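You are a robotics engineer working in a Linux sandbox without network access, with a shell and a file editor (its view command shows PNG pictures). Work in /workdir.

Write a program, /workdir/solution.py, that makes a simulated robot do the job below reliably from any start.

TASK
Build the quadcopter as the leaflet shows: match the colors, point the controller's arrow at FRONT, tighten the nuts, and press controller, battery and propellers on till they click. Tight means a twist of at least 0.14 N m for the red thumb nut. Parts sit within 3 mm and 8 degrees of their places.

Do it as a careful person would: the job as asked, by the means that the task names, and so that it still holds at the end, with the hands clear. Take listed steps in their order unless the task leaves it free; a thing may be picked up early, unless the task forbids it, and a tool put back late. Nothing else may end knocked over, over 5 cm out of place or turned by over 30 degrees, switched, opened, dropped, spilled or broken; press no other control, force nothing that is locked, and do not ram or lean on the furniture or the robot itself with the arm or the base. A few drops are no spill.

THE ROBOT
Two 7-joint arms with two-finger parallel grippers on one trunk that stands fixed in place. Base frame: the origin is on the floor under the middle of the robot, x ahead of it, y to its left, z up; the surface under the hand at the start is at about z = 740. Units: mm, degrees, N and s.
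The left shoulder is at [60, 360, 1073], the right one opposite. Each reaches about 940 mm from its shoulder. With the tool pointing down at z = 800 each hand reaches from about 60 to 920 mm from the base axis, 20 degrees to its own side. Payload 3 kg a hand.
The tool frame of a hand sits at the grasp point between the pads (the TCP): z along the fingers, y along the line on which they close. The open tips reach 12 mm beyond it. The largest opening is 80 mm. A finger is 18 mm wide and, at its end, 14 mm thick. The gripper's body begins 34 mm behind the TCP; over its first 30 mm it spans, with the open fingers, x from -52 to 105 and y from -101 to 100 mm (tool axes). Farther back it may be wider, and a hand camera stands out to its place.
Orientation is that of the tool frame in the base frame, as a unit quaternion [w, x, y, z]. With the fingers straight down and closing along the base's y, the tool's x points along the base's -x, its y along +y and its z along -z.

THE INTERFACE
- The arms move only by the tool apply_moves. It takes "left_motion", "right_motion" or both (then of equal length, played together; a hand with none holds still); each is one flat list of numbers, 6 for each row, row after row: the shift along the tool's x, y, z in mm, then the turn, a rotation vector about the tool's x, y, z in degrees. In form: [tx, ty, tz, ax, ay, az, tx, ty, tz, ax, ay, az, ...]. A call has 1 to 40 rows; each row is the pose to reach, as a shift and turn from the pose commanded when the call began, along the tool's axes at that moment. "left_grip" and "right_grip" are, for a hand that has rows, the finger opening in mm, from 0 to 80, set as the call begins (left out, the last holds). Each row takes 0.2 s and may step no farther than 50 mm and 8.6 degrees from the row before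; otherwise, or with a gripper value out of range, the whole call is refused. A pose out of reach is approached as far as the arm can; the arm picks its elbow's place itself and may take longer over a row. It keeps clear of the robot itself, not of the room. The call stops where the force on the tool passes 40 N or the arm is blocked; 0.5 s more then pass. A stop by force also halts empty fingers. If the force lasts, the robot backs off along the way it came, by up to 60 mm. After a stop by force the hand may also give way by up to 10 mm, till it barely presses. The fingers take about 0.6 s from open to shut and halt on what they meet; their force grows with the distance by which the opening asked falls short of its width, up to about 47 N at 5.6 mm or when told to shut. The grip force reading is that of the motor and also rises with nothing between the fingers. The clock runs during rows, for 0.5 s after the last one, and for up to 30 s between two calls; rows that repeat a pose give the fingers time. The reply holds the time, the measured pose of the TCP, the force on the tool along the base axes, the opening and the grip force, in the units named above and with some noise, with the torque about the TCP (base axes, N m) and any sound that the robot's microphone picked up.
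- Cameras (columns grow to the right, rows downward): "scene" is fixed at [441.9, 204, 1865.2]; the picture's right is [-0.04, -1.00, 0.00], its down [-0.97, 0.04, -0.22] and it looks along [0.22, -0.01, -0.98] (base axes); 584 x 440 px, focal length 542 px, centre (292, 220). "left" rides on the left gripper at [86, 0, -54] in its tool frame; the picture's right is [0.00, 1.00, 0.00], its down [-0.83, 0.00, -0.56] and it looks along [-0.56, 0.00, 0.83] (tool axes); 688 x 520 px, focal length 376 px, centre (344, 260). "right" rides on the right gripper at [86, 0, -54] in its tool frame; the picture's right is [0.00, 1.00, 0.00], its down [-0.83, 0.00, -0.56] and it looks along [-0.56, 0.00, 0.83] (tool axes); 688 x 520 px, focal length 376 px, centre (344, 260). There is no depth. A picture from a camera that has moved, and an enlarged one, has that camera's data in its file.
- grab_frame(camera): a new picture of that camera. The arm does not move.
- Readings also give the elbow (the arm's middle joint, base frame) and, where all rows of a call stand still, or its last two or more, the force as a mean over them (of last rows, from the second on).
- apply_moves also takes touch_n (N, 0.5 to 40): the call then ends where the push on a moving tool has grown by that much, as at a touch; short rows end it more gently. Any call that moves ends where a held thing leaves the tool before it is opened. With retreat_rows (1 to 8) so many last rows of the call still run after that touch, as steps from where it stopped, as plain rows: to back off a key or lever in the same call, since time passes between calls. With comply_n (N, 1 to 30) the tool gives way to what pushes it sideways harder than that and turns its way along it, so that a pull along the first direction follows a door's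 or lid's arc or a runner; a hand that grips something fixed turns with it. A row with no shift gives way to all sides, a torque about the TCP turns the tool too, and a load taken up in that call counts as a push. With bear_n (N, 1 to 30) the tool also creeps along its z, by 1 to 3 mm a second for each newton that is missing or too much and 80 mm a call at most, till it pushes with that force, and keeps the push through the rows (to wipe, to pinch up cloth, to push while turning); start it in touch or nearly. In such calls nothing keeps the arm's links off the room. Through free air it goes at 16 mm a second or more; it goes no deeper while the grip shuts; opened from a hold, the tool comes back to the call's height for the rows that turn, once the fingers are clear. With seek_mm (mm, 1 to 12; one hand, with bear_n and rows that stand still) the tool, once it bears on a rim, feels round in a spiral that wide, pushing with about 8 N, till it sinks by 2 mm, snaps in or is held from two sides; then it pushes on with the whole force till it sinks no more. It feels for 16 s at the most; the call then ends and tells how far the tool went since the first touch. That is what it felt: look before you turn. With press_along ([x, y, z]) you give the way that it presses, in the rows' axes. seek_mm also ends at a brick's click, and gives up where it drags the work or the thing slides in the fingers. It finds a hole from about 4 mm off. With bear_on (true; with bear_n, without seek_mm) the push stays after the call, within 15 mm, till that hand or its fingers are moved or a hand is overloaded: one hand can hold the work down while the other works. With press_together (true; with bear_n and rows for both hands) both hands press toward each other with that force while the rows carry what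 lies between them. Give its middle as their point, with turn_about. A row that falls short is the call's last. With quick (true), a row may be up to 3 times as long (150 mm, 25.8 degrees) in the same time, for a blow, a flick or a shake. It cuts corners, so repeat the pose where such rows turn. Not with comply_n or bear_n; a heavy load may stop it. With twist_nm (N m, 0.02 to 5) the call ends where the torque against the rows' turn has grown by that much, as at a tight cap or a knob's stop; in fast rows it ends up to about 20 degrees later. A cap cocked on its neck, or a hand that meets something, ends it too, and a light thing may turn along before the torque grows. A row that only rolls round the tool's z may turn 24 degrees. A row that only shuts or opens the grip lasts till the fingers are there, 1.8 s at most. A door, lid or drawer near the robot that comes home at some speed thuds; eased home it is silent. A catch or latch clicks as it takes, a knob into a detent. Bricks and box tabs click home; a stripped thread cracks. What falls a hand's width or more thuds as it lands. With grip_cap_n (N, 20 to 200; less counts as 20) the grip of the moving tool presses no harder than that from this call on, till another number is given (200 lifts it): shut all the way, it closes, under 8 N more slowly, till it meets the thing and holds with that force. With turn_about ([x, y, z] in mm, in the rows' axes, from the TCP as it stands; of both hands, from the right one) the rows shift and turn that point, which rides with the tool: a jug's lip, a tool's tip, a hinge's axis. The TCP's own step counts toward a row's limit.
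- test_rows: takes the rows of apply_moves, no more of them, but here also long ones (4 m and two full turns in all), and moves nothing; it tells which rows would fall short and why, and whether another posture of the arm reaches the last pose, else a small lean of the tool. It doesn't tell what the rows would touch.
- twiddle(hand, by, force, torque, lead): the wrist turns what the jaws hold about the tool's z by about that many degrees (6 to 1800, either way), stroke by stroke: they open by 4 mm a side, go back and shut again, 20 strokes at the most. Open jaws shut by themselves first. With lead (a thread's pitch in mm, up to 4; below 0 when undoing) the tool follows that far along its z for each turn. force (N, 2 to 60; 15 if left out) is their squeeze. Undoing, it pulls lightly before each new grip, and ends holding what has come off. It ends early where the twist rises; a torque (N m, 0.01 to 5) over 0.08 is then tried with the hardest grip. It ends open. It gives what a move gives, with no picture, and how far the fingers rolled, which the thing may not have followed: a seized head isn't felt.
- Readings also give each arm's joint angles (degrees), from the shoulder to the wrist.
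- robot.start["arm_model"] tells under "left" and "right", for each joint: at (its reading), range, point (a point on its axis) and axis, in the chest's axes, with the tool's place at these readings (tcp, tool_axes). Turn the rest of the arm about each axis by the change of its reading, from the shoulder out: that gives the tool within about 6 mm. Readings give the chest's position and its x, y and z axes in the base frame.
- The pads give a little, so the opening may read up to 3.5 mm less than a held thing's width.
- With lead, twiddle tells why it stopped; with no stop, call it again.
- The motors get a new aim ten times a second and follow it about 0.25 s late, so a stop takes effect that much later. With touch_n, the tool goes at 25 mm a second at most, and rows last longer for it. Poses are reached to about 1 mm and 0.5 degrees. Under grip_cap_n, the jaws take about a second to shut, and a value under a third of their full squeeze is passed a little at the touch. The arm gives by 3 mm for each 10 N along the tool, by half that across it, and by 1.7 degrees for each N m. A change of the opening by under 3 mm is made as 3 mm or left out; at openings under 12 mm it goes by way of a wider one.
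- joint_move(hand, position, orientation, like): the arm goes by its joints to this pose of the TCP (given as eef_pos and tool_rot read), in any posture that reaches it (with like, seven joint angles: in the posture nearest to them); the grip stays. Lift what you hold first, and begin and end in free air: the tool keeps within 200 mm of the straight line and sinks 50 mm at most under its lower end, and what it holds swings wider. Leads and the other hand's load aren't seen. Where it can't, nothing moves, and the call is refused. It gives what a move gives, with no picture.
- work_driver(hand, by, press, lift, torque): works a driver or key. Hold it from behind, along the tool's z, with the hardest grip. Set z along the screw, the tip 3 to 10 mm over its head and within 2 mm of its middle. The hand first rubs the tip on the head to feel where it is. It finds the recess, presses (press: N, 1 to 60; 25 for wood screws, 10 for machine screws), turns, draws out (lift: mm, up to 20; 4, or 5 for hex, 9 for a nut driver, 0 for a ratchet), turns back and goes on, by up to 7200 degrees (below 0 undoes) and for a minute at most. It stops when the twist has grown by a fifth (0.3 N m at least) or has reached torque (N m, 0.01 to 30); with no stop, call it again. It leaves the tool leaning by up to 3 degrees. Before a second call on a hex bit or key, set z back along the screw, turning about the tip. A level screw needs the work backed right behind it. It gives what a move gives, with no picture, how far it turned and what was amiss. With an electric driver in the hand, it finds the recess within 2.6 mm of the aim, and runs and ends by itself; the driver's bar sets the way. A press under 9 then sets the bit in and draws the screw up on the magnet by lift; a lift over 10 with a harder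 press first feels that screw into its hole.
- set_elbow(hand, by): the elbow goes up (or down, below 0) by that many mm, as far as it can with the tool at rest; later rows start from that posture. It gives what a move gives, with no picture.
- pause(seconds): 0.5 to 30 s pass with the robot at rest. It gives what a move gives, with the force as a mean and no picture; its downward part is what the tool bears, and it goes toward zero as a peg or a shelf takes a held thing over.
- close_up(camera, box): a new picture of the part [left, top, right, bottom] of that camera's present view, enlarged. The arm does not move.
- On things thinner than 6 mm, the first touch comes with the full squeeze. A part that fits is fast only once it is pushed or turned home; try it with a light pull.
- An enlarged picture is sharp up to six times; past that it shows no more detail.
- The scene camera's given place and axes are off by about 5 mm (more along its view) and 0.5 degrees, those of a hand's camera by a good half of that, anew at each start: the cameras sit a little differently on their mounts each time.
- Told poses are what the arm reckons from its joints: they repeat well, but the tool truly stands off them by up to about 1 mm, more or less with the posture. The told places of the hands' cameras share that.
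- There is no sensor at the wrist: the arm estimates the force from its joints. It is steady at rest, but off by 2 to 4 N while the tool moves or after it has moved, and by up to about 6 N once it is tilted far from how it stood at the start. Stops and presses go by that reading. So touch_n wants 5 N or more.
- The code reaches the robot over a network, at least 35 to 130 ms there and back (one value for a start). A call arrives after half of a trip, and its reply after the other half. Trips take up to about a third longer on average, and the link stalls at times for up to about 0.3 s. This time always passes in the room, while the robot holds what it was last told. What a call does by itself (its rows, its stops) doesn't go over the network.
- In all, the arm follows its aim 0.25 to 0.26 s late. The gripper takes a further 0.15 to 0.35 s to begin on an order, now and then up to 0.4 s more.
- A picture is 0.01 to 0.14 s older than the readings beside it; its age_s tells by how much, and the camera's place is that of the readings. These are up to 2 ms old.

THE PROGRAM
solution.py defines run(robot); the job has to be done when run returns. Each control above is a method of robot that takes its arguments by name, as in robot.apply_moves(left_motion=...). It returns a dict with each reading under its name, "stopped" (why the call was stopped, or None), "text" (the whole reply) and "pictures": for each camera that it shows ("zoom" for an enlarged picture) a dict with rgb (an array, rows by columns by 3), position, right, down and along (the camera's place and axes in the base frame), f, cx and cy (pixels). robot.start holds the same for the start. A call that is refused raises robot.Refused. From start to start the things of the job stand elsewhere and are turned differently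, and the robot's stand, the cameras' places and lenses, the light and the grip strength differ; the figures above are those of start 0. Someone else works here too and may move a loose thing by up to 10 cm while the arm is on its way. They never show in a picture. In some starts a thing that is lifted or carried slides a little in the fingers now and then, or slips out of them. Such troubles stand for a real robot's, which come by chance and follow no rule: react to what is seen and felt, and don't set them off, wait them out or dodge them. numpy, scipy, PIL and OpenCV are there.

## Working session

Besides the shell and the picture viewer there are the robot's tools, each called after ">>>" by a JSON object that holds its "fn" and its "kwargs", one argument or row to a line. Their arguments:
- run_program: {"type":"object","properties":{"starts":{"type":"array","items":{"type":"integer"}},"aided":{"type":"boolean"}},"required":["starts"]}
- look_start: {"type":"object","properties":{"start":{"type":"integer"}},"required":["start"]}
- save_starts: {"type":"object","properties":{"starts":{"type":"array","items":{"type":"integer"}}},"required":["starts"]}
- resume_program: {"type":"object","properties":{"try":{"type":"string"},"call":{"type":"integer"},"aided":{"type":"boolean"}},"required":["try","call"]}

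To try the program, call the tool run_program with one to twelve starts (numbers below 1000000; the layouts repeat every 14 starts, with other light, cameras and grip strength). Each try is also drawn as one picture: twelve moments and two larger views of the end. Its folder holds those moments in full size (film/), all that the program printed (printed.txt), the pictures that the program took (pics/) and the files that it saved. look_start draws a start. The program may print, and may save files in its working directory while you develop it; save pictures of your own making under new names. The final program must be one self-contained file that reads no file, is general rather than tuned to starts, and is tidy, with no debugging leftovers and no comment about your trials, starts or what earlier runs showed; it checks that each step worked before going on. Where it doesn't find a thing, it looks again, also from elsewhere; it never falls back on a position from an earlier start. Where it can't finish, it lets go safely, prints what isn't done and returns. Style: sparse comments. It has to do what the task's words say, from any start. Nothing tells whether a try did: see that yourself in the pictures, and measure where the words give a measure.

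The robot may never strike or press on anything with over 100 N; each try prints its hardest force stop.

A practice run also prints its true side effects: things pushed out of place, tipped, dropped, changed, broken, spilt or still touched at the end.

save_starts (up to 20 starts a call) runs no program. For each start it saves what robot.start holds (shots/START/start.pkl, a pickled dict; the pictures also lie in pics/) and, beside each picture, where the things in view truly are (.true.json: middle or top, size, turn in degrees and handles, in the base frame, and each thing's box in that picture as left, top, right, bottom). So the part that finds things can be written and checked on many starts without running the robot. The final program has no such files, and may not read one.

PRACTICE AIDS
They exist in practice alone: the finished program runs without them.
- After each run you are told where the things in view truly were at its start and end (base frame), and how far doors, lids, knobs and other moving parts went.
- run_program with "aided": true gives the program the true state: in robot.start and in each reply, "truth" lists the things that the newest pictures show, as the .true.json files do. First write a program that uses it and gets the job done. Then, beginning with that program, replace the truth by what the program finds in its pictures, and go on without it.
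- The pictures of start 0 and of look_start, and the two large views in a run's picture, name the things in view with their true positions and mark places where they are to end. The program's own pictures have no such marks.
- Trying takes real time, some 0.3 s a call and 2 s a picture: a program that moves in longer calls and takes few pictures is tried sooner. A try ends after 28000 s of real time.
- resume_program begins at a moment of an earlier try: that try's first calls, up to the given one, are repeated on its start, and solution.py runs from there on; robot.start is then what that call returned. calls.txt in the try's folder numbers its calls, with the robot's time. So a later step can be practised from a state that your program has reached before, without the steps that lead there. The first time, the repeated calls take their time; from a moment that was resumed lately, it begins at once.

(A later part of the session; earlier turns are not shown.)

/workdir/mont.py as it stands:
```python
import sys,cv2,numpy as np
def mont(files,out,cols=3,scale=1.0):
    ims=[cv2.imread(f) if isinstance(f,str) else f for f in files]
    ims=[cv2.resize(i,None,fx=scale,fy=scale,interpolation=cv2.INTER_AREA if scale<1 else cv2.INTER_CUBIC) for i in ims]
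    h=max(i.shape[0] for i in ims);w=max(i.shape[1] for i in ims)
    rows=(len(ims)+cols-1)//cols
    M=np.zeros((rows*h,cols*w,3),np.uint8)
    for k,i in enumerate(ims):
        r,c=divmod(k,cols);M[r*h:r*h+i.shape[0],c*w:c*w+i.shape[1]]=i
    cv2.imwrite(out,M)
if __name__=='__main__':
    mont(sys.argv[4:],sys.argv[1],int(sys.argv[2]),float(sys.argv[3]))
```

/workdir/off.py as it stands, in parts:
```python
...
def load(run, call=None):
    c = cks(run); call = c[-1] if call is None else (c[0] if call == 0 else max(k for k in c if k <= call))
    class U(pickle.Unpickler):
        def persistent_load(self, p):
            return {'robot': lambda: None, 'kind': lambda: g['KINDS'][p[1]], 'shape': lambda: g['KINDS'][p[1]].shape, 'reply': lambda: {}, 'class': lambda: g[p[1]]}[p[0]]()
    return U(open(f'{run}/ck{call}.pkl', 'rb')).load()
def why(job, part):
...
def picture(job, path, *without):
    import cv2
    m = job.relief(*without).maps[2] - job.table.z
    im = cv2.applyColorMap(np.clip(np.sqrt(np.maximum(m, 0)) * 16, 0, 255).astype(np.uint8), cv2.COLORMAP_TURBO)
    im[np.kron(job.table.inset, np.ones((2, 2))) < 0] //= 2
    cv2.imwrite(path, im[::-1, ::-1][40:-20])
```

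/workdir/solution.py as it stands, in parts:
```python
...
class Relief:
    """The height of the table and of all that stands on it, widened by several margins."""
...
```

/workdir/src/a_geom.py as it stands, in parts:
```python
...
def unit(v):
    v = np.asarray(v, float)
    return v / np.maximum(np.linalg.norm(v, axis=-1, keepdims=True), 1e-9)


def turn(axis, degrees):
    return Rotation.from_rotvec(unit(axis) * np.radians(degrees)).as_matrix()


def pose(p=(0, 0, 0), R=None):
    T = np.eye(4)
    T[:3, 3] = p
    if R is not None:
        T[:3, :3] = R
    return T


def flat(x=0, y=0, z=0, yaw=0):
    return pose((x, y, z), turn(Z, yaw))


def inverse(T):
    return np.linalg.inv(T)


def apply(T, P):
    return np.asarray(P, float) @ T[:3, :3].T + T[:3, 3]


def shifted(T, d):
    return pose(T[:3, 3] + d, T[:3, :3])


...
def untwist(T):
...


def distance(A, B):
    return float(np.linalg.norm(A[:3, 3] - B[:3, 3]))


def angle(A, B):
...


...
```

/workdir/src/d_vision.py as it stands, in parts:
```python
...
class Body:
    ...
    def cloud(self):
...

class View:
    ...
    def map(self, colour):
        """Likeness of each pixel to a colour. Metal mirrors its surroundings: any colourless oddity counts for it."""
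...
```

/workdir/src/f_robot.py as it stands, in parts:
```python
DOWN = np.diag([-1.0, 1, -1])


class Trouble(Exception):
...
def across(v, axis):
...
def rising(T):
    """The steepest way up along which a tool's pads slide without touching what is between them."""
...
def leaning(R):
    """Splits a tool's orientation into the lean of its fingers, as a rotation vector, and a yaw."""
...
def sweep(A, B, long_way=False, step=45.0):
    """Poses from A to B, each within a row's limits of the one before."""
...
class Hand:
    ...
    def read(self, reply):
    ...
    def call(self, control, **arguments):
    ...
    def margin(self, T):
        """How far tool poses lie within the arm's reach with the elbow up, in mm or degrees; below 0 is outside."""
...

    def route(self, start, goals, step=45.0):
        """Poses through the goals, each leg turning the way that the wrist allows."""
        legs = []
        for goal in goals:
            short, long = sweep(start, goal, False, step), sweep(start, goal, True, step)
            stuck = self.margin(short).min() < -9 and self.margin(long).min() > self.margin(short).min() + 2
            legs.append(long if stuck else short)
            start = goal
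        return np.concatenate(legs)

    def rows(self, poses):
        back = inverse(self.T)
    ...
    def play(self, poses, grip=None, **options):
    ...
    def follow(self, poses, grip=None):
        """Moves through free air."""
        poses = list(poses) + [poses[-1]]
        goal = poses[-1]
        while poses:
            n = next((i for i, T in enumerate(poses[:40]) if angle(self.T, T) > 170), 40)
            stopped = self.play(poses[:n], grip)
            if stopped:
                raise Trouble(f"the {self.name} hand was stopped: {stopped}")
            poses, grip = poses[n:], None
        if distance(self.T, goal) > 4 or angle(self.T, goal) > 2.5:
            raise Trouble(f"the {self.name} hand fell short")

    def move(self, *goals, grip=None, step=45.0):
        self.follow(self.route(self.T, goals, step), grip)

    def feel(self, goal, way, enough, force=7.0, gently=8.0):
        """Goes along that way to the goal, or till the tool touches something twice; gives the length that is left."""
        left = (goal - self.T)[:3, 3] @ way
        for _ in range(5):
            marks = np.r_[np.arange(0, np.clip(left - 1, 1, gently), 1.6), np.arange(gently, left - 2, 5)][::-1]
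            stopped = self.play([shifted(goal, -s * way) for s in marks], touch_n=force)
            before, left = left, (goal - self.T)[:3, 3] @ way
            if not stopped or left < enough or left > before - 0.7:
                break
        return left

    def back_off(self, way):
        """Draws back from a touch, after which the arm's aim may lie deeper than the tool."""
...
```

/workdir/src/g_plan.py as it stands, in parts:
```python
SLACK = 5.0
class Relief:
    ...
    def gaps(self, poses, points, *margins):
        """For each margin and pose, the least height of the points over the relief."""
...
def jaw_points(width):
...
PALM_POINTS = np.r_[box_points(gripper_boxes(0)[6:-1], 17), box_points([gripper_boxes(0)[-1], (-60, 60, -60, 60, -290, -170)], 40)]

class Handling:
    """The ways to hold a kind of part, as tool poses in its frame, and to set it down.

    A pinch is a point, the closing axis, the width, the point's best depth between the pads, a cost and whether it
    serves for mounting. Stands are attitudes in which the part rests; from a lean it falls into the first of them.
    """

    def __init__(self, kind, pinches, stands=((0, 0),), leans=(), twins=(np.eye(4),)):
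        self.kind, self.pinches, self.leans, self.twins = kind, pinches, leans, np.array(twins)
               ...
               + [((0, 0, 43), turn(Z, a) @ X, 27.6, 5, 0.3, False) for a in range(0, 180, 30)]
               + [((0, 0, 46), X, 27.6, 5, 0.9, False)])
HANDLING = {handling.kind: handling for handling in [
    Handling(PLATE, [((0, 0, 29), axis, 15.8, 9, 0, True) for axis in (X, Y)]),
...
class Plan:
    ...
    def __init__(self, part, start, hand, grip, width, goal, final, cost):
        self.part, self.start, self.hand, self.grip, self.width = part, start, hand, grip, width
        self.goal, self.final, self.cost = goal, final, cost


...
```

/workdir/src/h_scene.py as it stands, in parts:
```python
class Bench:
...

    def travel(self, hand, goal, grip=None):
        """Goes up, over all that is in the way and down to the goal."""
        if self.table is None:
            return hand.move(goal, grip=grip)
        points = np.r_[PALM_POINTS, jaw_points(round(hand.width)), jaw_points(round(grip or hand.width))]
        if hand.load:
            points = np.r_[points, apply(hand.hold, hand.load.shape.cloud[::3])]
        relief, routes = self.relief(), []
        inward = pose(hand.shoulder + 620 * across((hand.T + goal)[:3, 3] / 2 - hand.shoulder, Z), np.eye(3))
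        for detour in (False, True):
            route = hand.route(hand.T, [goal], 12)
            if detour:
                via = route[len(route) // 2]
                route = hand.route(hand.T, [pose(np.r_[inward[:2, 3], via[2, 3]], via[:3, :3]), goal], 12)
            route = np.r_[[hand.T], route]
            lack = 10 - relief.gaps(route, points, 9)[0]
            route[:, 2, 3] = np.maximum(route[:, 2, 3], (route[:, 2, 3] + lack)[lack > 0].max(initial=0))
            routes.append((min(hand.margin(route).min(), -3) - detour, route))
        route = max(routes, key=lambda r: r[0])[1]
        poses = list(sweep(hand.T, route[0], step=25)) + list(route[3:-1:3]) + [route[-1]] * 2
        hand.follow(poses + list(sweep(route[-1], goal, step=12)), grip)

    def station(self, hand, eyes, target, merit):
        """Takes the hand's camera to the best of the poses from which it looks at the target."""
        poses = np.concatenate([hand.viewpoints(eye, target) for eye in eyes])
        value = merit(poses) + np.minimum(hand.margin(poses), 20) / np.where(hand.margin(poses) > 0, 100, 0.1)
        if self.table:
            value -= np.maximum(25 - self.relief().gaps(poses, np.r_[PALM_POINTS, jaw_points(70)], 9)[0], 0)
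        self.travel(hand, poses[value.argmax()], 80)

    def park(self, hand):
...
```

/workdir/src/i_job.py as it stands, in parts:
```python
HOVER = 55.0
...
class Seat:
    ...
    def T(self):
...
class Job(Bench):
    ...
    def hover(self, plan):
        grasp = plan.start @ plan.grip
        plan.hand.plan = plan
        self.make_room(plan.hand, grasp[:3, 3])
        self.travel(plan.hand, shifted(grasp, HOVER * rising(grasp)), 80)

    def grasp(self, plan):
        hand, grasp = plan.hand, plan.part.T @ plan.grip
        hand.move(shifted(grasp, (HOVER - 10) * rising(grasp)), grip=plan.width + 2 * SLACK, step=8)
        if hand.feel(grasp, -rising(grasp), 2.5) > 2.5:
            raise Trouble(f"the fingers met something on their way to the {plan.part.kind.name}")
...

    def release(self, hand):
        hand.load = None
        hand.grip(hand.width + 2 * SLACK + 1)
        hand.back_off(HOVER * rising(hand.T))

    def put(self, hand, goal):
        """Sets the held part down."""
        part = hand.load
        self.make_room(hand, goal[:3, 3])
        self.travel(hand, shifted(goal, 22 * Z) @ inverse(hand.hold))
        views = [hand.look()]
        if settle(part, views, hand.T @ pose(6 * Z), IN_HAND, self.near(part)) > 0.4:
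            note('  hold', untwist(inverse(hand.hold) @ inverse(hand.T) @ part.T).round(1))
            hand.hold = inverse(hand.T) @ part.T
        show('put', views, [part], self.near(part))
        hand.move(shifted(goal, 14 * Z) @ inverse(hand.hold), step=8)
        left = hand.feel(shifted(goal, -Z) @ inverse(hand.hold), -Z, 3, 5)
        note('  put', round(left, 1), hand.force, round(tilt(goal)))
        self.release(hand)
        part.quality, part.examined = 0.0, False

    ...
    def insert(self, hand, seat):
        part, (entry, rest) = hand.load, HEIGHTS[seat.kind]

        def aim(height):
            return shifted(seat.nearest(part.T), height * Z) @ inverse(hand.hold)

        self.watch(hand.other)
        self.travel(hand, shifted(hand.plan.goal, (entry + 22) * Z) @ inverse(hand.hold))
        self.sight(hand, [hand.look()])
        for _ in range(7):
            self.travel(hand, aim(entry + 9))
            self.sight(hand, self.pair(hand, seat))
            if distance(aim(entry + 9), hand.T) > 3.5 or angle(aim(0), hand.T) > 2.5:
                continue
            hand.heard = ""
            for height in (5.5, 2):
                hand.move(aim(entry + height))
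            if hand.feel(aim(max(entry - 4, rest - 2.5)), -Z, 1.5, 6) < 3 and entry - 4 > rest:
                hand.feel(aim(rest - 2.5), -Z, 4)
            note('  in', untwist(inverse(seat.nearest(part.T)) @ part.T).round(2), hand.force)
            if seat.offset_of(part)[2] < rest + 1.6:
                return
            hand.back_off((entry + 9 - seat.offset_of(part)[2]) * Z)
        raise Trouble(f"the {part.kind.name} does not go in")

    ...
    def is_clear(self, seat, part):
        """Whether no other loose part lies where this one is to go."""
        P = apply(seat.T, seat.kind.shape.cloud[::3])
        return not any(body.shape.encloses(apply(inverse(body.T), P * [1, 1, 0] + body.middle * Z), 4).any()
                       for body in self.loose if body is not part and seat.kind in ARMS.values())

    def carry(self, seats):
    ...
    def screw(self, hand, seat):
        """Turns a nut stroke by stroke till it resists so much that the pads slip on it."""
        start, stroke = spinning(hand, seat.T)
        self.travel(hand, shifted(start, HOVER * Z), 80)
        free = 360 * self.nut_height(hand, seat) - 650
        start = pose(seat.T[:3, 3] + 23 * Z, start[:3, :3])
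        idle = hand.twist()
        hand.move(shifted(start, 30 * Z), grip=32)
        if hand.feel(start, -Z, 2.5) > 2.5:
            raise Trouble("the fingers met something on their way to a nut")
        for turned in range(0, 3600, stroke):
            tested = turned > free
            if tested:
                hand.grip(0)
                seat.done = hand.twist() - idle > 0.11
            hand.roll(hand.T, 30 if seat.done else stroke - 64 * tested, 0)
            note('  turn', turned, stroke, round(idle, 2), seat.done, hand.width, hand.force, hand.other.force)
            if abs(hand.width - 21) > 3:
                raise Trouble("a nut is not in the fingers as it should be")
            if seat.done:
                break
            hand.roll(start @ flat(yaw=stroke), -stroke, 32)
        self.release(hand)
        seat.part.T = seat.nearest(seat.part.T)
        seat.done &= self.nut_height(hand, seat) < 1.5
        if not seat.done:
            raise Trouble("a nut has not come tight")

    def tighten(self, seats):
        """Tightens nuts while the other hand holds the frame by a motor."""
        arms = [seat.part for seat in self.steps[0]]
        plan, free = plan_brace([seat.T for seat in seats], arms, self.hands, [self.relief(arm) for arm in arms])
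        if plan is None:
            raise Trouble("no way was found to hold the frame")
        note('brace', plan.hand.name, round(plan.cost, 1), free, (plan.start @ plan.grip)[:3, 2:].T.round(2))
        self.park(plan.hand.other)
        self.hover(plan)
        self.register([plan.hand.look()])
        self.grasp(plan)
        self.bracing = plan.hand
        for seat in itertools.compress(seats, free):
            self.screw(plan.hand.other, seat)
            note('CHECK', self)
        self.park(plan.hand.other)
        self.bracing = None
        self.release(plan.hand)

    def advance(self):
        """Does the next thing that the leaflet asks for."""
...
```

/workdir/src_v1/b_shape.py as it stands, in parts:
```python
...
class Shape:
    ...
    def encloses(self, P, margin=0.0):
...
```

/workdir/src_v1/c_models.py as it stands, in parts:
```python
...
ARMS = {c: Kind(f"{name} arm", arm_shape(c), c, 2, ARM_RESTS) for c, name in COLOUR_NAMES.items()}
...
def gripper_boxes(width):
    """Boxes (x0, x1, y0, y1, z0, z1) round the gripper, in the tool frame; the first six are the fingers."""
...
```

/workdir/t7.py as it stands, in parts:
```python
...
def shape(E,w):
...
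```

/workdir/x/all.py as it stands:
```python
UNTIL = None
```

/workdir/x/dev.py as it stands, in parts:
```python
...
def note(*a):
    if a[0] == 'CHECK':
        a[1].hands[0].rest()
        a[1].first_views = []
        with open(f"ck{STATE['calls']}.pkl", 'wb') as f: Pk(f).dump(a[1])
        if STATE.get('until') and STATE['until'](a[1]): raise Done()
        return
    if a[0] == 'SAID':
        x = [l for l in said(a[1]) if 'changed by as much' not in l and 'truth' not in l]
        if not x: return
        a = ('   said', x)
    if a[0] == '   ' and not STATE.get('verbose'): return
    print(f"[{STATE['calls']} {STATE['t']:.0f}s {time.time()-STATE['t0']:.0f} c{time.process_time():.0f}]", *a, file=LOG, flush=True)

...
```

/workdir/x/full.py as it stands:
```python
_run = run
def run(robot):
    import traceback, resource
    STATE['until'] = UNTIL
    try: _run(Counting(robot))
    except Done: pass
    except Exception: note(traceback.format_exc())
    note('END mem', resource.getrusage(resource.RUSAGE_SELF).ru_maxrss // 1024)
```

```bash
cd /workdir && cp -r src src_v2 && python3 - <<'E'
import re
def sub(path, a, b, n=1):
    s=open(path).read(); assert s.count(a)>=1, (path,a); s=s.replace(a,b) if n==0 else s.replace(a,b,n); open(path,'w').write(s)
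f='src/f_robot.py'
sub(f,'''    def route(self, start, goals, step=45.0):
        """Poses through the goals, each leg turning the way that the wrist allows."""
        legs = []
        for goal in goals:
            short, long = sweep(start, goal, False, step), sweep(start, goal, True, step)
            stuck = self.margin(short).min() < -9 and self.margin(long).min() > self.margin(short).min() + 2
            legs.append(long if stuck else short)
            start = goal
        return np.concatenate(legs)

''','')
sub(f,'''        poses = list(poses) + [poses[-1]]
        goal = poses[-1]
        while poses:
            n = next((i for i, T in enumerate(poses[:40]) if angle(self.T, T) > 170), 40)
            stopped = self.play(poses[:n], grip)
            if stopped:
                raise Trouble(f"the {self.name} hand was stopped: {stopped}")
            poses, grip = poses[n:], None
        if distance(self.T, goal) > 4 or angle(self.T, goal) > 2.5:
            raise Trouble(f"the {self.name} hand fell short")

    def move(self, *goals, grip=None, step=45.0):
        self.follow(self.route(self.T, goals, step), grip)
''','''        poses = list(poses) + [poses[-1]]
        while poses:
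            n = next((i for i, T in enumerate(poses[:40]) if angle(self.T, T) > 170), 40)
            stopped, goal = self.play(poses[:n], grip), poses[:n][-1]
            if stopped or distance(self.T, goal) > 4 or angle(self.T, goal) > 2.5:
                raise Trouble(f"the {self.name} hand was stopped: {stopped or 'it fell short'}")
            poses, grip = poses[n:], None

    def move(self, goal, grip=None, step=45.0):
        self.follow(sweep(self.T, goal, step=step), grip)

    def reaches(self, poses):
        """Whether the arm gets through these poses from its present posture."""
        text = self.robot.test_rows(**self.rows(poses[::-1 - len(poses) // 40][::-1]))["text"]
        note('   test', text[:200]) if "fall short" in text else None
        return "fall short" not in text

    def swing(self, goal):
        """Goes by the joints to a pose high up, into a posture with the elbow up."""
        x, y, z, w = map(float, Rotation.from_matrix(goal[:3, :3]).as_quat())
        self.call("joint_move", hand=self.name, position=goal[:3, 3].tolist(), orientation=[w, x, y, z], like=[10, 20, 0, 100, 0, 70, -45])
        note('   swing', self.reply[self.name + '_joint angles'], untwist(inverse(goal) @ self.T).round(1))
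''')
f='src/h_scene.py'
s=open(f).read()
a=s.index('    def travel('); b=s.index('    def station(')
s=s[:a]+'''    def routes(self, hand, goal, grip):
        """Ways that lead up, over all that stands between and down to the goal; the easiest on the arm come first."""
        points = np.r_[PALM_POINTS, jaw_points(round(hand.width)), jaw_points(round(grip or hand.width))]
        if hand.load:
            points = np.r_[points, apply(hand.hold, hand.load.shape.cloud[::3])]
        relief, found = self.table and self.relief(), []
        inward = hand.shoulder + 620 * across((hand.T + goal)[:3, 3] / 2 - hand.shoulder, Z)
        for long_way, detour in itertools.product((False, True), (0, 1, 2)):
            route = sweep(hand.T, goal, long_way, 12)
            if detour:
                via = route[len(route) // 2]
                R = via[:3, :3] if detour == 1 else turn(Z, leaning(via[:3, :3])[1]) @ DOWN
                via = pose(np.r_[inward[:2], via[2, 3]], R)
                route = np.r_[sweep(hand.T, via, step=12), sweep(via, goal, step=12)]
            route = np.r_[[hand.T], route]
            if relief:
                lack = 10 - relief.gaps(route, points, 9)[0]
                route[:, 2, 3] = np.maximum(route[:, 2, 3], (route[:, 2, 3] + lack)[lack > 0].max(initial=0))
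            poses = [*sweep(hand.T, route[0], step=25), *route[3:-1:3], route[-1], route[-1], *sweep(route[-1], goal, step=12)]
            found.append((min(hand.margin(route).min(), -3) - 2 * long_way - detour, poses))
        return [poses for _, poses in sorted(found, key=lambda route: -route[0])]

    def travel(self, hand, goal, grip=None, then=()):
        """Takes a hand to the goal, in a posture from which it reaches the poses that are to follow."""
        for swung in (False, True):
            for poses in self.routes(hand, goal, grip):
                if hand.reaches([*poses, *then]):
                    return hand.follow(poses, grip)
            if not swung:
                self.park(hand.other) if hand.other.T[1, 3] * hand.side > -400 and hand.other is not self.bracing else None
                hand.play(sweep(hand.T, shifted(hand.T, max(1000 - hand.T[2, 3], 0) * Z), step=25))
                inward = hand.shoulder + 560 * across(goal[:3, 3] - hand.shoulder, Z)
                hand.swing(pose(np.r_[inward[:2], 1020], turn(Z, leaning(goal[:3, :3])[1]) @ DOWN))
        raise Trouble(f"the {hand.name} hand does not reach its goal")

'''+s[b:]
open(f,'w').write(s)
E
python3 - <<'E'
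import sys; sys.path.insert(0,'/workdir')
import off, numpy as np
for r in ('17','27'):
    job=off.load('/workdir/runs/020_start'+r)
    for p in job.loose:
        if 'arm' in p.kind.name:
            print(r,p.kind.name,p.middle,'motor',p.T[:3,3],'z',p.T[:3,2],'x',p.T[:3,0],p.quality); off.why(job,p)
    off.picture(job,f'/workdir/v/h{r}.png')
E
python3 mont.py v/m.png 1 1 v/h17.png v/h27.png
```

```text
17 orange arm [866.27 517.4  754.32] motor [832.47 555.31 760.11] z [ 0.99  0.12 -0.1 ] x [-0.11  0.99  0.07] 0.7867512766839525
   w7.8 n298 reach 0 (best -55) jaw 89 palm 45 r&j 0 r&p 0 all 0; best jaw in reach -99.0
   w27.6 n146 reach 0 (best -26) jaw 8 palm 0 r&j 0 r&p 0 all 0; best jaw in reach -99.0
27 orange arm [840.31 233.28 755.74] motor [825.85 276.55 778.81] z [ 0.8  -0.1  -0.59] x [0.22 0.96 0.14] 0.7919365534394116
   w27.6 n144 reach 0 (best -69) jaw 24 palm 21 r&j 0 r&p 0 all 0; best jaw in reach -99.0
```

```bash
cd /workdir && python3 - <<'E'
def sub(path, a, b, n=1):
    s=open(path).read(); assert s.count(a)>=1, (path,a); s=s.replace(a,b) if n==0 else s.replace(a,b,n); open(path,'w').write(s)
f='src/g_plan.py'
sub(f,'''               + [((0, 0, 46), X, 27.6, 5, 0.9, False)])''','''               + [((0, 0, 46), X, 27.6, 5, 0.9, False)]
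               + [((0, 0, 8), turn(Z, a) @ X, 11.7, 7, 1, False) for a in range(0, 180, 30)])''')
sub(f,'''class Handling:''','''def way_out(T, width, part, relief):
    """The direction along which the open fingers get away from a part with the most room."""
    boxes = gripper_boxes(width + 2 * SLACK)

    def room(way):
        poses = np.array([shifted(T, s * way) for s in range(4, 50, 5)])
        P = np.concatenate([apply(inverse(S), part.cloud[::2]) for S in poses])[:, None]
        own = np.maximum(boxes[:, ::2] - P, P - boxes[:, 1::2]).max(2).min()
        return min(own, relief.gaps(poses, np.r_[jaw_points(width), PALM_POINTS], 2)[0].min(), 3)
    return max((unit(s * rising(T) - (1 - s) * T[:3, 2]) for s in (1, 0.5, 0)), key=room)


class Handling:''')
f='src/i_job.py'
sub(f,'''        self.travel(plan.hand, shifted(grasp, HOVER * rising(grasp)), 80)

    def grasp(self, plan):
        hand, grasp = plan.hand, plan.part.T @ plan.grip
        hand.move(shifted(grasp, (HOVER - 10) * rising(grasp)), grip=plan.width + 2 * SLACK, step=8)
        if hand.feel(grasp, -rising(grasp), 2.5) > 2.5:''','''        plan.way = way_out(grasp, plan.width, plan.part, self.relief(plan.part))
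        self.travel(plan.hand, shifted(grasp, HOVER * plan.way), 80, [grasp])

    def grasp(self, plan):
        hand, grasp = plan.hand, plan.part.T @ plan.grip
        hand.move(shifted(grasp, (HOVER - 10) * plan.way), grip=plan.width + 2 * SLACK, step=8)
        if hand.feel(grasp, -plan.way, 2.5) > 2.5:''')
sub(f,'''        hand.load = None
        hand.grip(hand.width + 2 * SLACK + 1)
        hand.back_off(HOVER * rising(hand.T))
''','''        part, hand.load = hand.load or part, None
        way = way_out(hand.T, round(hand.width), part, self.relief(part)) if part else rising(hand.T)
        hand.grip(hand.width + 2 * SLACK + 1)
        hand.back_off(HOVER * way)
''')
sub(f,'def release(self, hand):','def release(self, hand, part=None):')
sub(f,'''        self.release(plan.hand)

    def advance''','''        self.release(plan.hand, plan.part)

    def advance''')
sub(f,'''        self.travel(hand, shifted(goal, 22 * Z) @ inverse(hand.hold))''','''        self.travel(hand, shifted(goal, 22 * Z) @ inverse(hand.hold), then=[goal @ inverse(hand.hold)])''')
sub(f,'''        self.travel(hand, shifted(hand.plan.goal, (entry + 22) * Z) @ inverse(hand.hold))''','''        goal = hand.plan.goal @ inverse(hand.hold)
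        self.travel(hand, shifted(goal, (entry + 22) * Z), then=[goal])''')
sub(f,'''        self.travel(hand, shifted(start, HOVER * Z), 80)''','''        self.travel(hand, shifted(start, HOVER * Z), 80, [start @ flat(yaw=a) for a in np.linspace(0, stroke, 6)])''')
sub(f,'''        P = apply(seat.T, seat.kind.shape.cloud[::3])
        return not any(body.shape.encloses(apply(inverse(body.T), P * [1, 1, 0] + body.middle * Z), 4).any()
                       for body in self.loose if body is not part and seat.kind in ARMS.values())
''','''        return self.relief(part, *self.frame).gaps(seat.T[None], seat.kind.shape.cloud, 2)[0][0] > -1.5
''')
sub('src/g_plan.py','''        self.goal, self.final, self.cost = goal, final, cost''','''        self.goal, self.final, self.cost, self.way = goal, final, cost, Z''')
E
cat > t23.py <<'E'
import sys, time
import off, numpy as np
g=off.g
for r in sys.argv[1:]:
    job=off.load('/workdir/runs/020_start'+r)
    seats=[s for s in job.steps[0] if s.part is None]
    for p in job.loose:
        if 'arm' in p.kind.name:
            print(r,p.kind.name,p.middle); off.why(job,p)
            t=time.time()
            plan=g['plan_carry'](p,[s.T for s in seats if s.kind is p.kind],job.hands,job.relief(p))
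            print(plan.cost,plan.final,plan.width,plan.hand.name,plan.goal[:3,3],g['tilt'](plan.goal),180-g['tilt'](plan.start@plan.grip),180-g['tilt'](plan.goal@plan.grip),time.time()-t)
            T=plan.start@plan.grip; print(g['way_out'](T,plan.width,p,job.relief(p)),T[:3,2])
E
python3 t23.py 17 27
```

```text
17 orange arm [866.27 517.4  754.32]
   w7.8 n298 reach 0 (best -55) jaw 89 palm 45 r&j 0 r&p 0 all 0; best jaw in reach -99.0
   w11.7 n120 reach 24 (best 18) jaw 120 palm 46 r&j 24 r&p 16 all 16; best jaw in reach 14.9
   w27.6 n146 reach 0 (best -26) jaw 8 palm 0 r&j 0 r&p 0 all 0; best jaw in reach -99.0
13.209633670361205 False 11.7 left [631.67 597.62 759.8 ] 96.98286331753997 10.020022319550463 8.88728832819254 4.55458927154541
[ 0.01 -0.07  1.  ] [ 0.15  0.08 -0.98]
27 orange arm [840.31 233.28 755.74]
   w11.7 n306 reach 80 (best 29) jaw 306 palm 177 r&j 80 r&p 73 all 73; best jaw in reach 20.8
   w27.6 n144 reach 0 (best -69) jaw 24 palm 21 r&j 0 r&p 0 all 0; best jaw in reach -99.0
13.367270485331552 False 11.7 left [585.9  583.89 759.07] 96.98286331753997 8.007879289495975 30.679358270600574 4.502582311630249
[-0.03 -0.13  0.99] [ 0.05  0.13 -0.99]
```

View /workdir/v/m.png

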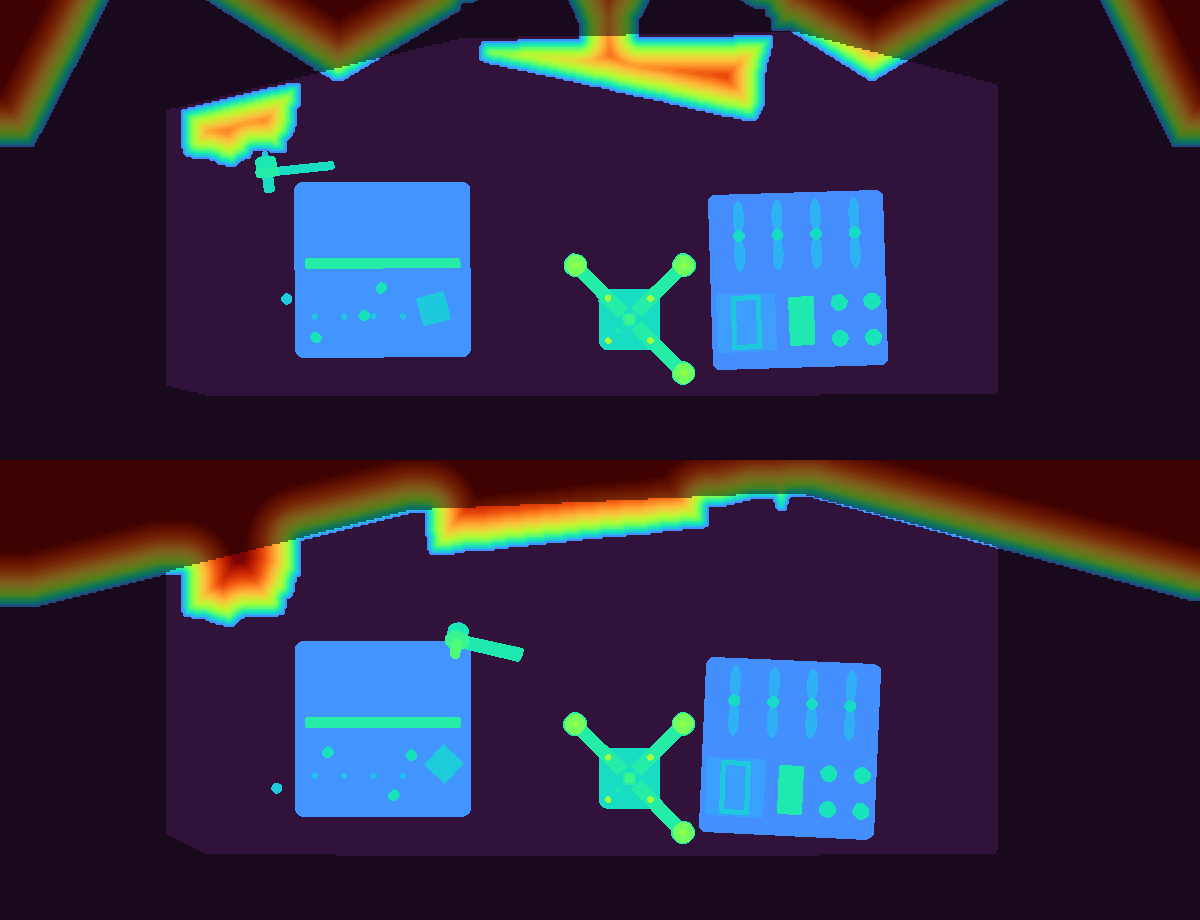

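```bash
cd /workdir && python3 - <<'E'
f='src/h_scene.py'
s=open(f).read()
a=s.index('    def travel('); b=s.index('    def station(')
s=s[:a]+'''    def travel(self, hand, goal, grip=None, then=()):
        """Takes a hand to the goal, in a posture from which it reaches the poses that are to follow."""
        for stuck in (False, True):
            if stuck:
                hand.unwind(goal)
            for poses in self.routes(hand, goal, grip):
                if hand.reaches([*poses, *then]):
                    return hand.follow(poses, grip)
        raise Trouble(f"the {hand.name} hand does not reach its goal")

'''+s[b:]
open(f,'w').write(s)
f='src/f_robot.py'
s=open(f).read()
a=s.index('    def swing('); b=s.index('    def feel(')
s=s[:a]+'''    def unwind(self, goal):
        """Lifts the tool high and brings the arm by its joints into an easy posture that faces the goal."""
        self.play(sweep(self.T, shifted(self.T, max(1000 - self.T[2, 3], 0) * Z), step=25))
        P = self.shoulder + 560 * across(goal[:3, 3] - self.shoulder, Z) - 50 * Z
        choices = [pose(P, turn(Z, leaning(goal[:3, :3])[1] + a) @ DOWN) for a in (0, 30, -30, 60, -60)]
        x, y, z, w = Rotation.from_matrix(max(choices, key=lambda T: min(self.margin(T), 15))[:3, :3]).as_quat().tolist()
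        self.call("joint_move", hand=self.name, position=P.tolist(), orientation=[w, x, y, z], like=EASY_POSTURE)
        note('   unwind', self.reply[self.name + '_joint angles'], self.T[:3, 3])

'''+s[b:]
s=s.replace('DOWN = np.diag([-1.0, 1, -1])','DOWN = np.diag([-1.0, 1, -1])\nEASY_POSTURE = [10, 20, 0, 100, 0, 70, -45]')
s=s.replace('''        note('   test', text[:200]) if "fall short" in text else None''','''        note('TEST', text)''')
open(f,'w').write(s)
f='x/dev.py'
s=open(f).read()
s=s.replace("""    if a[0] == '   ' and""","""    if a[0] == 'TEST':
        if 'every row is in reach' in a[1]: return
        a = ('   test', a[1][:260])
    if a[0] == '   ' and""")
open(f,'w').write(s)
E
python3 build.py x/dev.py x/full.py x/all.py && python3 -c "import ast;ast.parse(open('solution.py').read())" && python3 -m pyflakes solution.py 2>/dev/null | head
```

```text
(no output)
```

>>> {"fn": "run_program", "kwargs": {
  "starts": [28,29,32,33,34,38]
}}

```text
start 28: the program ran to its end; ended at 1293 s after 943 calls; force stops 0; side effects: none; picture: runs/021_start28/film.png
truly, at the start (base frame, mm): quadcopter belly plate middle [681.0, 82.0, 773.0], turned -47.0 degrees; orange motor arm middle [667.0, 586.0, 763.0], turned 41.0 degrees; deck spacer middle [677.0, 394.0, 758.0], turned 132.0 degrees; blue motor arm middle [768.0, 464.0, 777.0], turned 0.0 degrees; deck spacer middle [818.0, 499.0, 758.0], turned -89.0 degrees; orange motor arm middle [825.0, 306.0, 758.0], turned 83.0 degrees; deck spacer middle [678.0, 449.0, 758.0], turned -27.0 degrees; blue motor arm middle [768.0, 406.0, 777.0], turned 0.0 degrees; deck spacer middle [611.0, 441.0, 758.0], turned 149.0 degrees; battery deck middle [643.0, -93.0, 754.0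], turned -109.0 degrees; orange propeller middle [762.0, -155.0, 757.0], turned -2.0 degrees; red thumb nut middle [655.0, -241.0, 758.0], turned -92.0 degrees; blue propeller middle [764.0, -97.0, 757.0], turned -2.0 degrees; red thumb nut middle [653.0, -291.0, 758.0], turned -92.0 degrees; orange propeller middle [760.0, -213.0, 757.0], turned -2.0 degrees; red thumb nut middle [601.0, -239.0, 758.0], turned -92.0 degrees
truly, at the end (base frame, mm): quadcopter belly plate middle [642.0, 64.0, 773.0], turned -91.0 degrees; orange motor arm middle [693.0, 11.0, 770.0], turned -45.0 degrees; deck spacer middle [611.0, 97.0, 782.0], turned -169.0 degrees; blue motor arm middle [694.0, 116.0, 770.0], turned 46.0 degrees; orange motor arm middle [590.0, 116.0, 770.0], turned 136.0 degrees; deck spacer middle [675.0, 95.0, 782.0], turned -10.0 degrees; blue motor arm middle [590.0, 12.0, 770.0], turned -135.0 degrees; deck spacer middle [674.0, 31.0, 782.0], turned -129.0 degrees; battery deck middle [642.0, 64.0, 798.0], turned 89.0 degrees; orange propeller middle [762.0, -155.0, 757.0], turned -2.0 degrees; red thumb nut middle [610.0, 32.0, 811.0], turned 70.0 degrees; blue propeller middle [764.0, -97.0, 757.0], turned -2.0 degrees; red thumb nut middle [674.0, 31.0, 811.0], turned 45.0 degrees; orange propeller middle [760.0, -213.0, 757.0], turned -2.0 degrees; red thumb nut middle [675.0, 95.0, 811.0], turned 117.0 degrees; blue propeller middle [758.0, -271.0, 757.0], turned -2.0 degrees
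Trouble: the right hand was stopped: it fell short
Trouble: the right hand does not reach its goal
Trouble: the right hand does not reach its goal
Trouble: the right hand does not reach its goal
Trouble: the right hand does not reach its goal
Trouble: the right hand does not reach its goal
Trouble: the right hand does not reach its goal
Not done: nut, nut, nut, nut, battery, blue propeller, orange propeller, blue propeller, orange propeller

start 29: the program ran to its end; ended at 1054 s after 785 calls; force stops 0; side effects: none; picture: runs/021_start29/film.png
truly, at the start (base frame, mm): quadcopter belly plate middle [661.0, 19.0, 773.0], turned -63.0 degrees; orange motor arm middle [750.0, 407.0, 775.0], turned 27.0 degrees; deck spacer middle [612.0, 300.0, 758.0], turned 121.0 degrees; blue motor arm middle [768.0, 314.0, 777.0], turned 0.0 degrees; deck spacer middle [687.0, 236.0, 758.0], turned -46.0 degrees; orange motor arm middle [731.0, 153.0, 764.0], turned 28.0 degrees; deck spacer middle [607.0, 355.0, 758.0], turned -64.0 degrees; blue motor arm middle [768.0, 256.0, 777.0], turned 0.0 degrees; deck spacer middle [669.0, 268.0, 758.0], turned -81.0 degrees; battery deck middle [627.0, -247.0, 754.0], turned -163.0 degrees; orange propeller middle [785.0, -316.0, 757.0], turned -1.0 degrees; red thumb nut middle [680.0, -403.0, 758.0], turned -91.0 degrees; blue propeller middle [787.0, -258.0, 757.0], turned -1.0 degrees; red thumb nut middle [679.0, -453.0, 758.0], turned -91.0 degrees; orange propeller middle [784.0, -374.0, 757.0], turned -1.0 degrees; red thumb nut middle [626.0, -402.0, 758.0], turned -91.0 degrees
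truly, at the end (base frame, mm): quadcopter belly plate middle [641.0, -1.0, 773.0], turned -90.0 degrees; orange motor arm middle [692.0, -53.0, 770.0], turned -46.0 degrees; deck spacer middle [609.0, -33.0, 782.0], turned 9.0 degrees; blue motor arm middle [589.0, -52.0, 770.0], turned -135.0 degrees; orange motor arm middle [590.0, 52.0, 770.0], turned 134.0 degrees; deck spacer middle [673.0, -33.0, 782.0], turned -18.0 degrees; blue motor arm middle [693.0, 51.0, 770.0], turned 44.0 degrees; battery deck middle [641.0, 0.0, 798.0], turned -90.0 degrees; orange propeller middle [785.0, -316.0, 757.0], turned -1.0 degrees; red thumb nut middle [679.0, -143.0, 751.0], turned -42.0 degrees; blue propeller middle [787.0, -258.0, 757.0], turned -1.0 degrees; red thumb nut middle [673.0, 31.0, 811.0], turned 110.0 degrees; orange propeller middle [784.0, -374.0, 757.0], turned -1.0 degrees; red thumb nut middle [609.0, -32.0, 811.0], turned 2.0 degrees; blue propeller middle [783.0, -432.0, 757.0], turned -1.0 degrees; red thumb nut middle [673.0, -33.0, 811.0], turned -140.0 degrees
Trouble: the nut has shifted in the fingers
Trouble: no nut was found
Trouble: no nut was found
Trouble: no nut was found
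Trouble: no nut was found
Trouble: no nut was found
Trouble: no nut was found
Not done: nut, nut, nut, nut, battery, blue propeller, orange propeller, blue propeller, orange propeller

start 32: the program ran to its end; ended at 1571 s after 1121 calls; force stops 0; side effects: none; picture: runs/021_start32/film.png
truly, at the start (base frame, mm): quadcopter belly plate middle [694.0, 144.0, 773.0], turned 141.0 degrees; orange motor arm middle [761.0, 465.0, 777.0], turned -2.0 degrees; deck spacer middle [696.0, 540.0, 750.0], turned -30.0 degrees; blue motor arm middle [638.0, 357.0, 768.0], turned 178.0 degrees; deck spacer middle [799.0, 551.0, 750.0], turned 160.0 degrees; orange motor arm middle [867.0, 343.0, 760.0], turned 109.0 degrees; deck spacer middle [833.0, 546.0, 750.0], turned -75.0 degrees; blue motor arm middle [579.0, 518.0, 758.0], turned -73.0 degrees; deck spacer middle [675.0, 466.0, 758.0], turned 58.0 degrees; battery deck middle [653.0, -159.0, 754.0], turned -87.0 degrees; orange propeller middle [785.0, -203.0, 757.0], turned 3.0 degrees; red thumb nut middle [686.0, -297.0, 758.0], turned -87.0 degrees; blue propeller middle [782.0, -145.0, 757.0], turned 3.0 degrees; red thumb nut middle [704.0, -343.0, 758.0], turned 24.0 degrees; orange propeller middle [788.0, -261.0, 757.0], turned 3.0 degrees; red thumb nut middle [632.0, -300.0, 758.0], turned -87.0 degrees
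truly, at the end (base frame, mm): quadcopter belly plate middle [640.0, 14.0, 773.0], turned -88.0 degrees; orange motor arm middle [694.0, -37.0, 770.0], turned -43.0 degrees; blue motor arm middle [692.0, 67.0, 770.0], turned 45.0 degrees; deck spacer middle [671.0, 47.0, 782.0], turned -17.0 degrees; orange motor arm middle [587.0, 65.0, 770.0], turned 135.0 degrees; blue motor arm middle [589.0, -39.0, 770.0], turned -135.0 degrees; deck spacer middle [607.0, 46.0, 782.0], turned 122.0 degrees; battery deck middle [641.0, 14.0, 798.0], turned 91.0 degrees; orange propeller middle [785.0, -203.0, 757.0], turned 3.0 degrees; red thumb nut middle [609.0, -19.0, 811.0], turned 56.0 degrees; blue propeller middle [782.0, -145.0, 757.0], turned 3.0 degrees; red thumb nut middle [673.0, -17.0, 811.0], turned 97.0 degrees; orange propeller middle [788.0, -261.0, 757.0], turned 3.0 degrees; red thumb nut middle [607.0, 45.0, 811.0], turned -68.0 degrees; blue propeller middle [791.0, -319.0, 757.0], turned 3.0 degrees; red thumb nut middle [671.0, 47.0, 811.0], turned -46.0 degrees
Trouble: joint_move was refused: it found no way there; nothing moved
Trouble: the left hand was stopped: it fell short
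Trouble: the left hand was stopped: stopped in row 10 (left hand): the held thing left the tool; the commanded pose is now the measured one
Trouble: the nut is not where it was
Trouble: the right hand does not reach its goal
Trouble: the right hand does not reach its goal
Trouble: the right hand does not reach its goal
Trouble: the left hand does not reach its goal
Trouble: the left hand does not reach its goal
Trouble: the left hand does not reach its goal
Not done: nut, nut, nut, nut, battery, blue propeller, orange propeller, blue propeller, orange propeller

start 33: the program ran to its end; ended at 1357 s after 831 calls; force stops 1, the hardest at 40 N; side effects: quad spacer on the floor; picture: runs/021_start33/film.png
truly, at the start (base frame, mm): quadcopter belly plate middle [694.0, -29.0, 773.0], turned -175.0 degrees; orange motor arm middle [772.0, 366.0, 777.0], turned -1.0 degrees; deck spacer middle [777.0, 443.0, 750.0], turned -151.0 degrees; blue motor arm middle [771.0, 308.0, 777.0], turned -1.0 degrees; deck spacer middle [611.0, 340.0, 758.0], turned 122.0 degrees; orange motor arm middle [739.0, 155.0, 768.0], turned 0.0 degrees; deck spacer middle [651.0, 364.0, 758.0], turned -108.0 degrees; blue motor arm middle [770.0, 250.0, 777.0], turned -1.0 degrees; deck spacer middle [759.0, 407.0, 758.0], turned 125.0 degrees; battery deck middle [646.0, -265.0, 754.0], turned -87.0 degrees; orange propeller middle [778.0, -309.0, 757.0], turned 3.0 degrees; red thumb nut middle [679.0, -403.0, 758.0], turned -87.0 degrees; blue propeller middle [775.0, -251.0, 757.0], turned 3.0 degrees; red thumb nut middle [680.0, -443.0, 758.0], turned -162.0 degrees; orange propeller middle [781.0, -367.0, 757.0], turned 3.0 degrees; red thumb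 nut middle [625.0, -406.0, 758.0], turned -87.0 degrees
truly, at the end (base frame, mm): quadcopter belly plate middle [626.0, -31.0, 773.0], turned -122.0 degrees; orange motor arm middle [774.0, 370.0, 797.0], turned -157.0 degrees; blue motor arm middle [697.0, -15.0, 770.0], turned 12.0 degrees; deck spacer middle [562.0, 515.0, 758.0], turned -79.0 degrees; blue motor arm middle [555.0, -32.0, 768.0], turned 161.0 degrees; deck spacer middle [636.0, 605.0, 758.0], turned 153.0 degrees; battery deck middle [646.0, -265.0, 754.0], turned -87.0 degrees; orange propeller middle [778.0, -309.0, 757.0], turned 3.0 degrees; red thumb nut middle [679.0, -403.0, 758.0], turned -87.0 degrees; blue propeller middle [775.0, -251.0, 757.0], turned 3.0 degrees; red thumb nut middle [680.0, -443.0, 758.0], turned -162.0 degrees; orange propeller middle [781.0, -367.0, 757.0], turned 3.0 degrees; red thumb nut middle [625.0, -406.0, 758.0], turned -87.0 degrees; blue propeller middle [784.0, -425.0, 757.0], turned 3.0 degrees; red thumb nut middle [627.0, -456.0, 758.0], turned -87.0 degrees; green flight controller middle [642.0, 360.0, 754.0], turned 28.0 degrees
Trouble: the left hand was stopped: it fell short
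Trouble: the blue arm is not seated
Trouble: the blue arm is not seated
Trouble: the frame is not where it was
Trouble: the frame is not where it was
Trouble: the frame is not where it was
Trouble: the frame is not where it was
Trouble: the frame is not where it was
Not done: blue arm, orange arm, controller, spacer, spacer, spacer, spacer, deck, nut, nut, nut, nut, battery, blue propeller, orange propeller, blue propeller, orange propeller

start 34: the program ran to its end; ended at 1406 s after 1049 calls; force stops 0; side effects: none; picture: runs/021_start34/film.png
truly, at the start (base frame, mm): quadcopter belly plate middle [713.0, 95.0, 773.0], turned 4.0 degrees; orange motor arm middle [716.0, 574.0, 775.0], turned 108.0 degrees; deck spacer middle [614.0, 507.0, 758.0], turned 179.0 degrees; blue motor arm middle [774.0, 600.0, 758.0], turned -99.0 degrees; deck spacer middle [609.0, 443.0, 758.0], turned -25.0 degrees; orange motor arm middle [750.0, 224.0, 753.0], turned 165.0 degrees; deck spacer middle [844.0, 474.0, 758.0], turned 51.0 degrees; blue motor arm middle [768.0, 406.0, 777.0], turned 0.0 degrees; deck spacer middle [641.0, 592.0, 750.0], turned -76.0 degrees; battery deck middle [638.0, -106.0, 754.0], turned -81.0 degrees; orange propeller middle [774.0, -136.0, 757.0], turned 9.0 degrees; red thumb nut middle [685.0, -240.0, 758.0], turned -81.0 degrees; blue propeller middle [765.0, -79.0, 757.0], turned 9.0 degrees; red thumb nut middle [690.0, -306.0, 758.0], turned -21.0 degrees; orange propeller middle [783.0, -193.0, 757.0], turned 9.0 degrees; red thumb nut middle [632.0, -248.0, 758.0], turned -81.0 degrees
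truly, at the end (base frame, mm): quadcopter belly plate middle [641.0, 78.0, 773.0], turned -89.0 degrees; orange motor arm middle [694.0, 27.0, 770.0], turned -44.0 degrees; blue motor arm middle [692.0, 131.0, 770.0], turned 46.0 degrees; deck spacer middle [608.0, 109.0, 782.0], turned 47.0 degrees; orange motor arm middle [588.0, 129.0, 770.0], turned 136.0 degrees; deck spacer middle [674.0, 47.0, 782.0], turned 11.0 degrees; blue motor arm middle [589.0, 26.0, 770.0], turned -136.0 degrees; deck spacer middle [672.0, 110.0, 782.0], turned 62.0 degrees; battery deck middle [641.0, 78.0, 798.0], turned 91.0 degrees; orange propeller middle [774.0, -136.0, 757.0], turned 9.0 degrees; red thumb nut middle [674.0, 46.0, 811.0], turned -17.0 degrees; blue propeller middle [765.0, -79.0, 757.0], turned 9.0 degrees; red thumb nut middle [610.0, 45.0, 811.0], turned 133.0 degrees; orange propeller middle [783.0, -193.0, 757.0], turned 9.0 degrees; red thumb nut middle [672.0, 110.0, 811.0], turned 45.0 degrees; blue propeller middle [792.0, -251.0, 757.0], turned 9.0 degrees
Trouble: joint_move was refused: it found no way there; nothing moved
Trouble: the right hand does not reach its goal
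Trouble: the right hand does not reach its goal
Trouble: the right hand does not reach its goal
Trouble: the right hand does not reach its goal
Trouble: the right hand does not reach its goal
Trouble: the right hand does not reach its goal
Trouble: the right hand does not reach its goal
Not done: nut, nut, nut, nut, battery, blue propeller, orange propeller, blue propeller, orange propeller

start 38: the program ran to its end; ended at 1389 s after 1067 calls; force stops 0; side effects: none; picture: runs/021_start38/film.png
truly, at the start (base frame, mm): quadcopter belly plate middle [745.0, -13.0, 773.0], turned -58.0 degrees; orange motor arm middle [741.0, 419.0, 763.0], turned 69.0 degrees; deck spacer middle [870.0, 443.0, 750.0], turned -178.0 degrees; blue motor arm middle [789.0, 263.0, 777.0], turned 78.0 degrees; deck spacer middle [866.0, 345.0, 758.0], turned 150.0 degrees; orange motor arm middle [800.0, 99.0, 753.0], turned 21.0 degrees; deck spacer middle [729.0, 312.0, 758.0], turned 113.0 degrees; blue motor arm middle [630.0, 223.0, 759.0], turned -13.0 degrees; deck spacer middle [685.0, 385.0, 758.0], turned -44.0 degrees; battery deck middle [655.0, -233.0, 754.0], turned 127.0 degrees; orange propeller middle [826.0, -283.0, 757.0], turned 5.0 degrees; red thumb nut middle [730.0, -381.0, 758.0], turned -85.0 degrees; blue propeller middle [821.0, -226.0, 757.0], turned 5.0 degrees; red thumb nut middle [752.0, -421.0, 758.0], turned 76.0 degrees; orange propeller middle [831.0, -341.0, 757.0], turned 5.0 degrees; red thumb nut middle [676.0, -386.0, 758.0], turned -85.0 degrees
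truly, at the end (base frame, mm): quadcopter belly plate middle [694.0, -16.0, 773.0], turned -93.0 degrees; orange motor arm middle [644.0, 39.0, 770.0], turned 133.0 degrees; blue motor arm middle [747.0, 34.0, 770.0], turned 45.0 degrees; deck spacer middle [660.0, -46.0, 782.0], turned 57.0 degrees; orange motor arm middle [744.0, -69.0, 770.0], turned -46.0 degrees; deck spacer middle [728.0, 15.0, 782.0], turned 33.0 degrees; blue motor arm middle [640.0, -67.0, 770.0], turned -135.0 degrees; deck spacer middle [663.0, 18.0, 782.0], turned 161.0 degrees; battery deck middle [694.0, -16.0, 798.0], turned 87.0 degrees; orange propeller middle [826.0, -283.0, 757.0], turned 5.0 degrees; red thumb nut middle [660.0, -46.0, 811.0], turned -14.0 degrees; blue propeller middle [821.0, -226.0, 757.0], turned 5.0 degrees; red thumb nut middle [724.0, -50.0, 811.0], turned -163.0 degrees; orange propeller middle [831.0, -341.0, 757.0], turned 5.0 degrees; red thumb nut middle [728.0, 14.0, 811.0], turned -15.0 degrees; blue propeller middle [835.0, -399.0, 757.0], turned 5.0 degrees
Trouble: the left hand was stopped: stopped in row 4 (left hand): the held thing left the tool; the commanded pose is now the measured one
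Trouble: joint_move was refused: it found no way there; nothing moved
Trouble: the right hand does not reach its goal
Trouble: the right hand does not reach its goal
Trouble: the right hand does not reach its goal
Trouble: the right hand does not reach its goal
Trouble: the orange arm is not in the fingers as it should be
Trouble: the orange arm is not in the fingers as it should be
Trouble: the right hand does not reach its goal
Not done: nut, nut, nut, nut, battery, blue propeller, orange propeller, blue propeller, orange propeller
```

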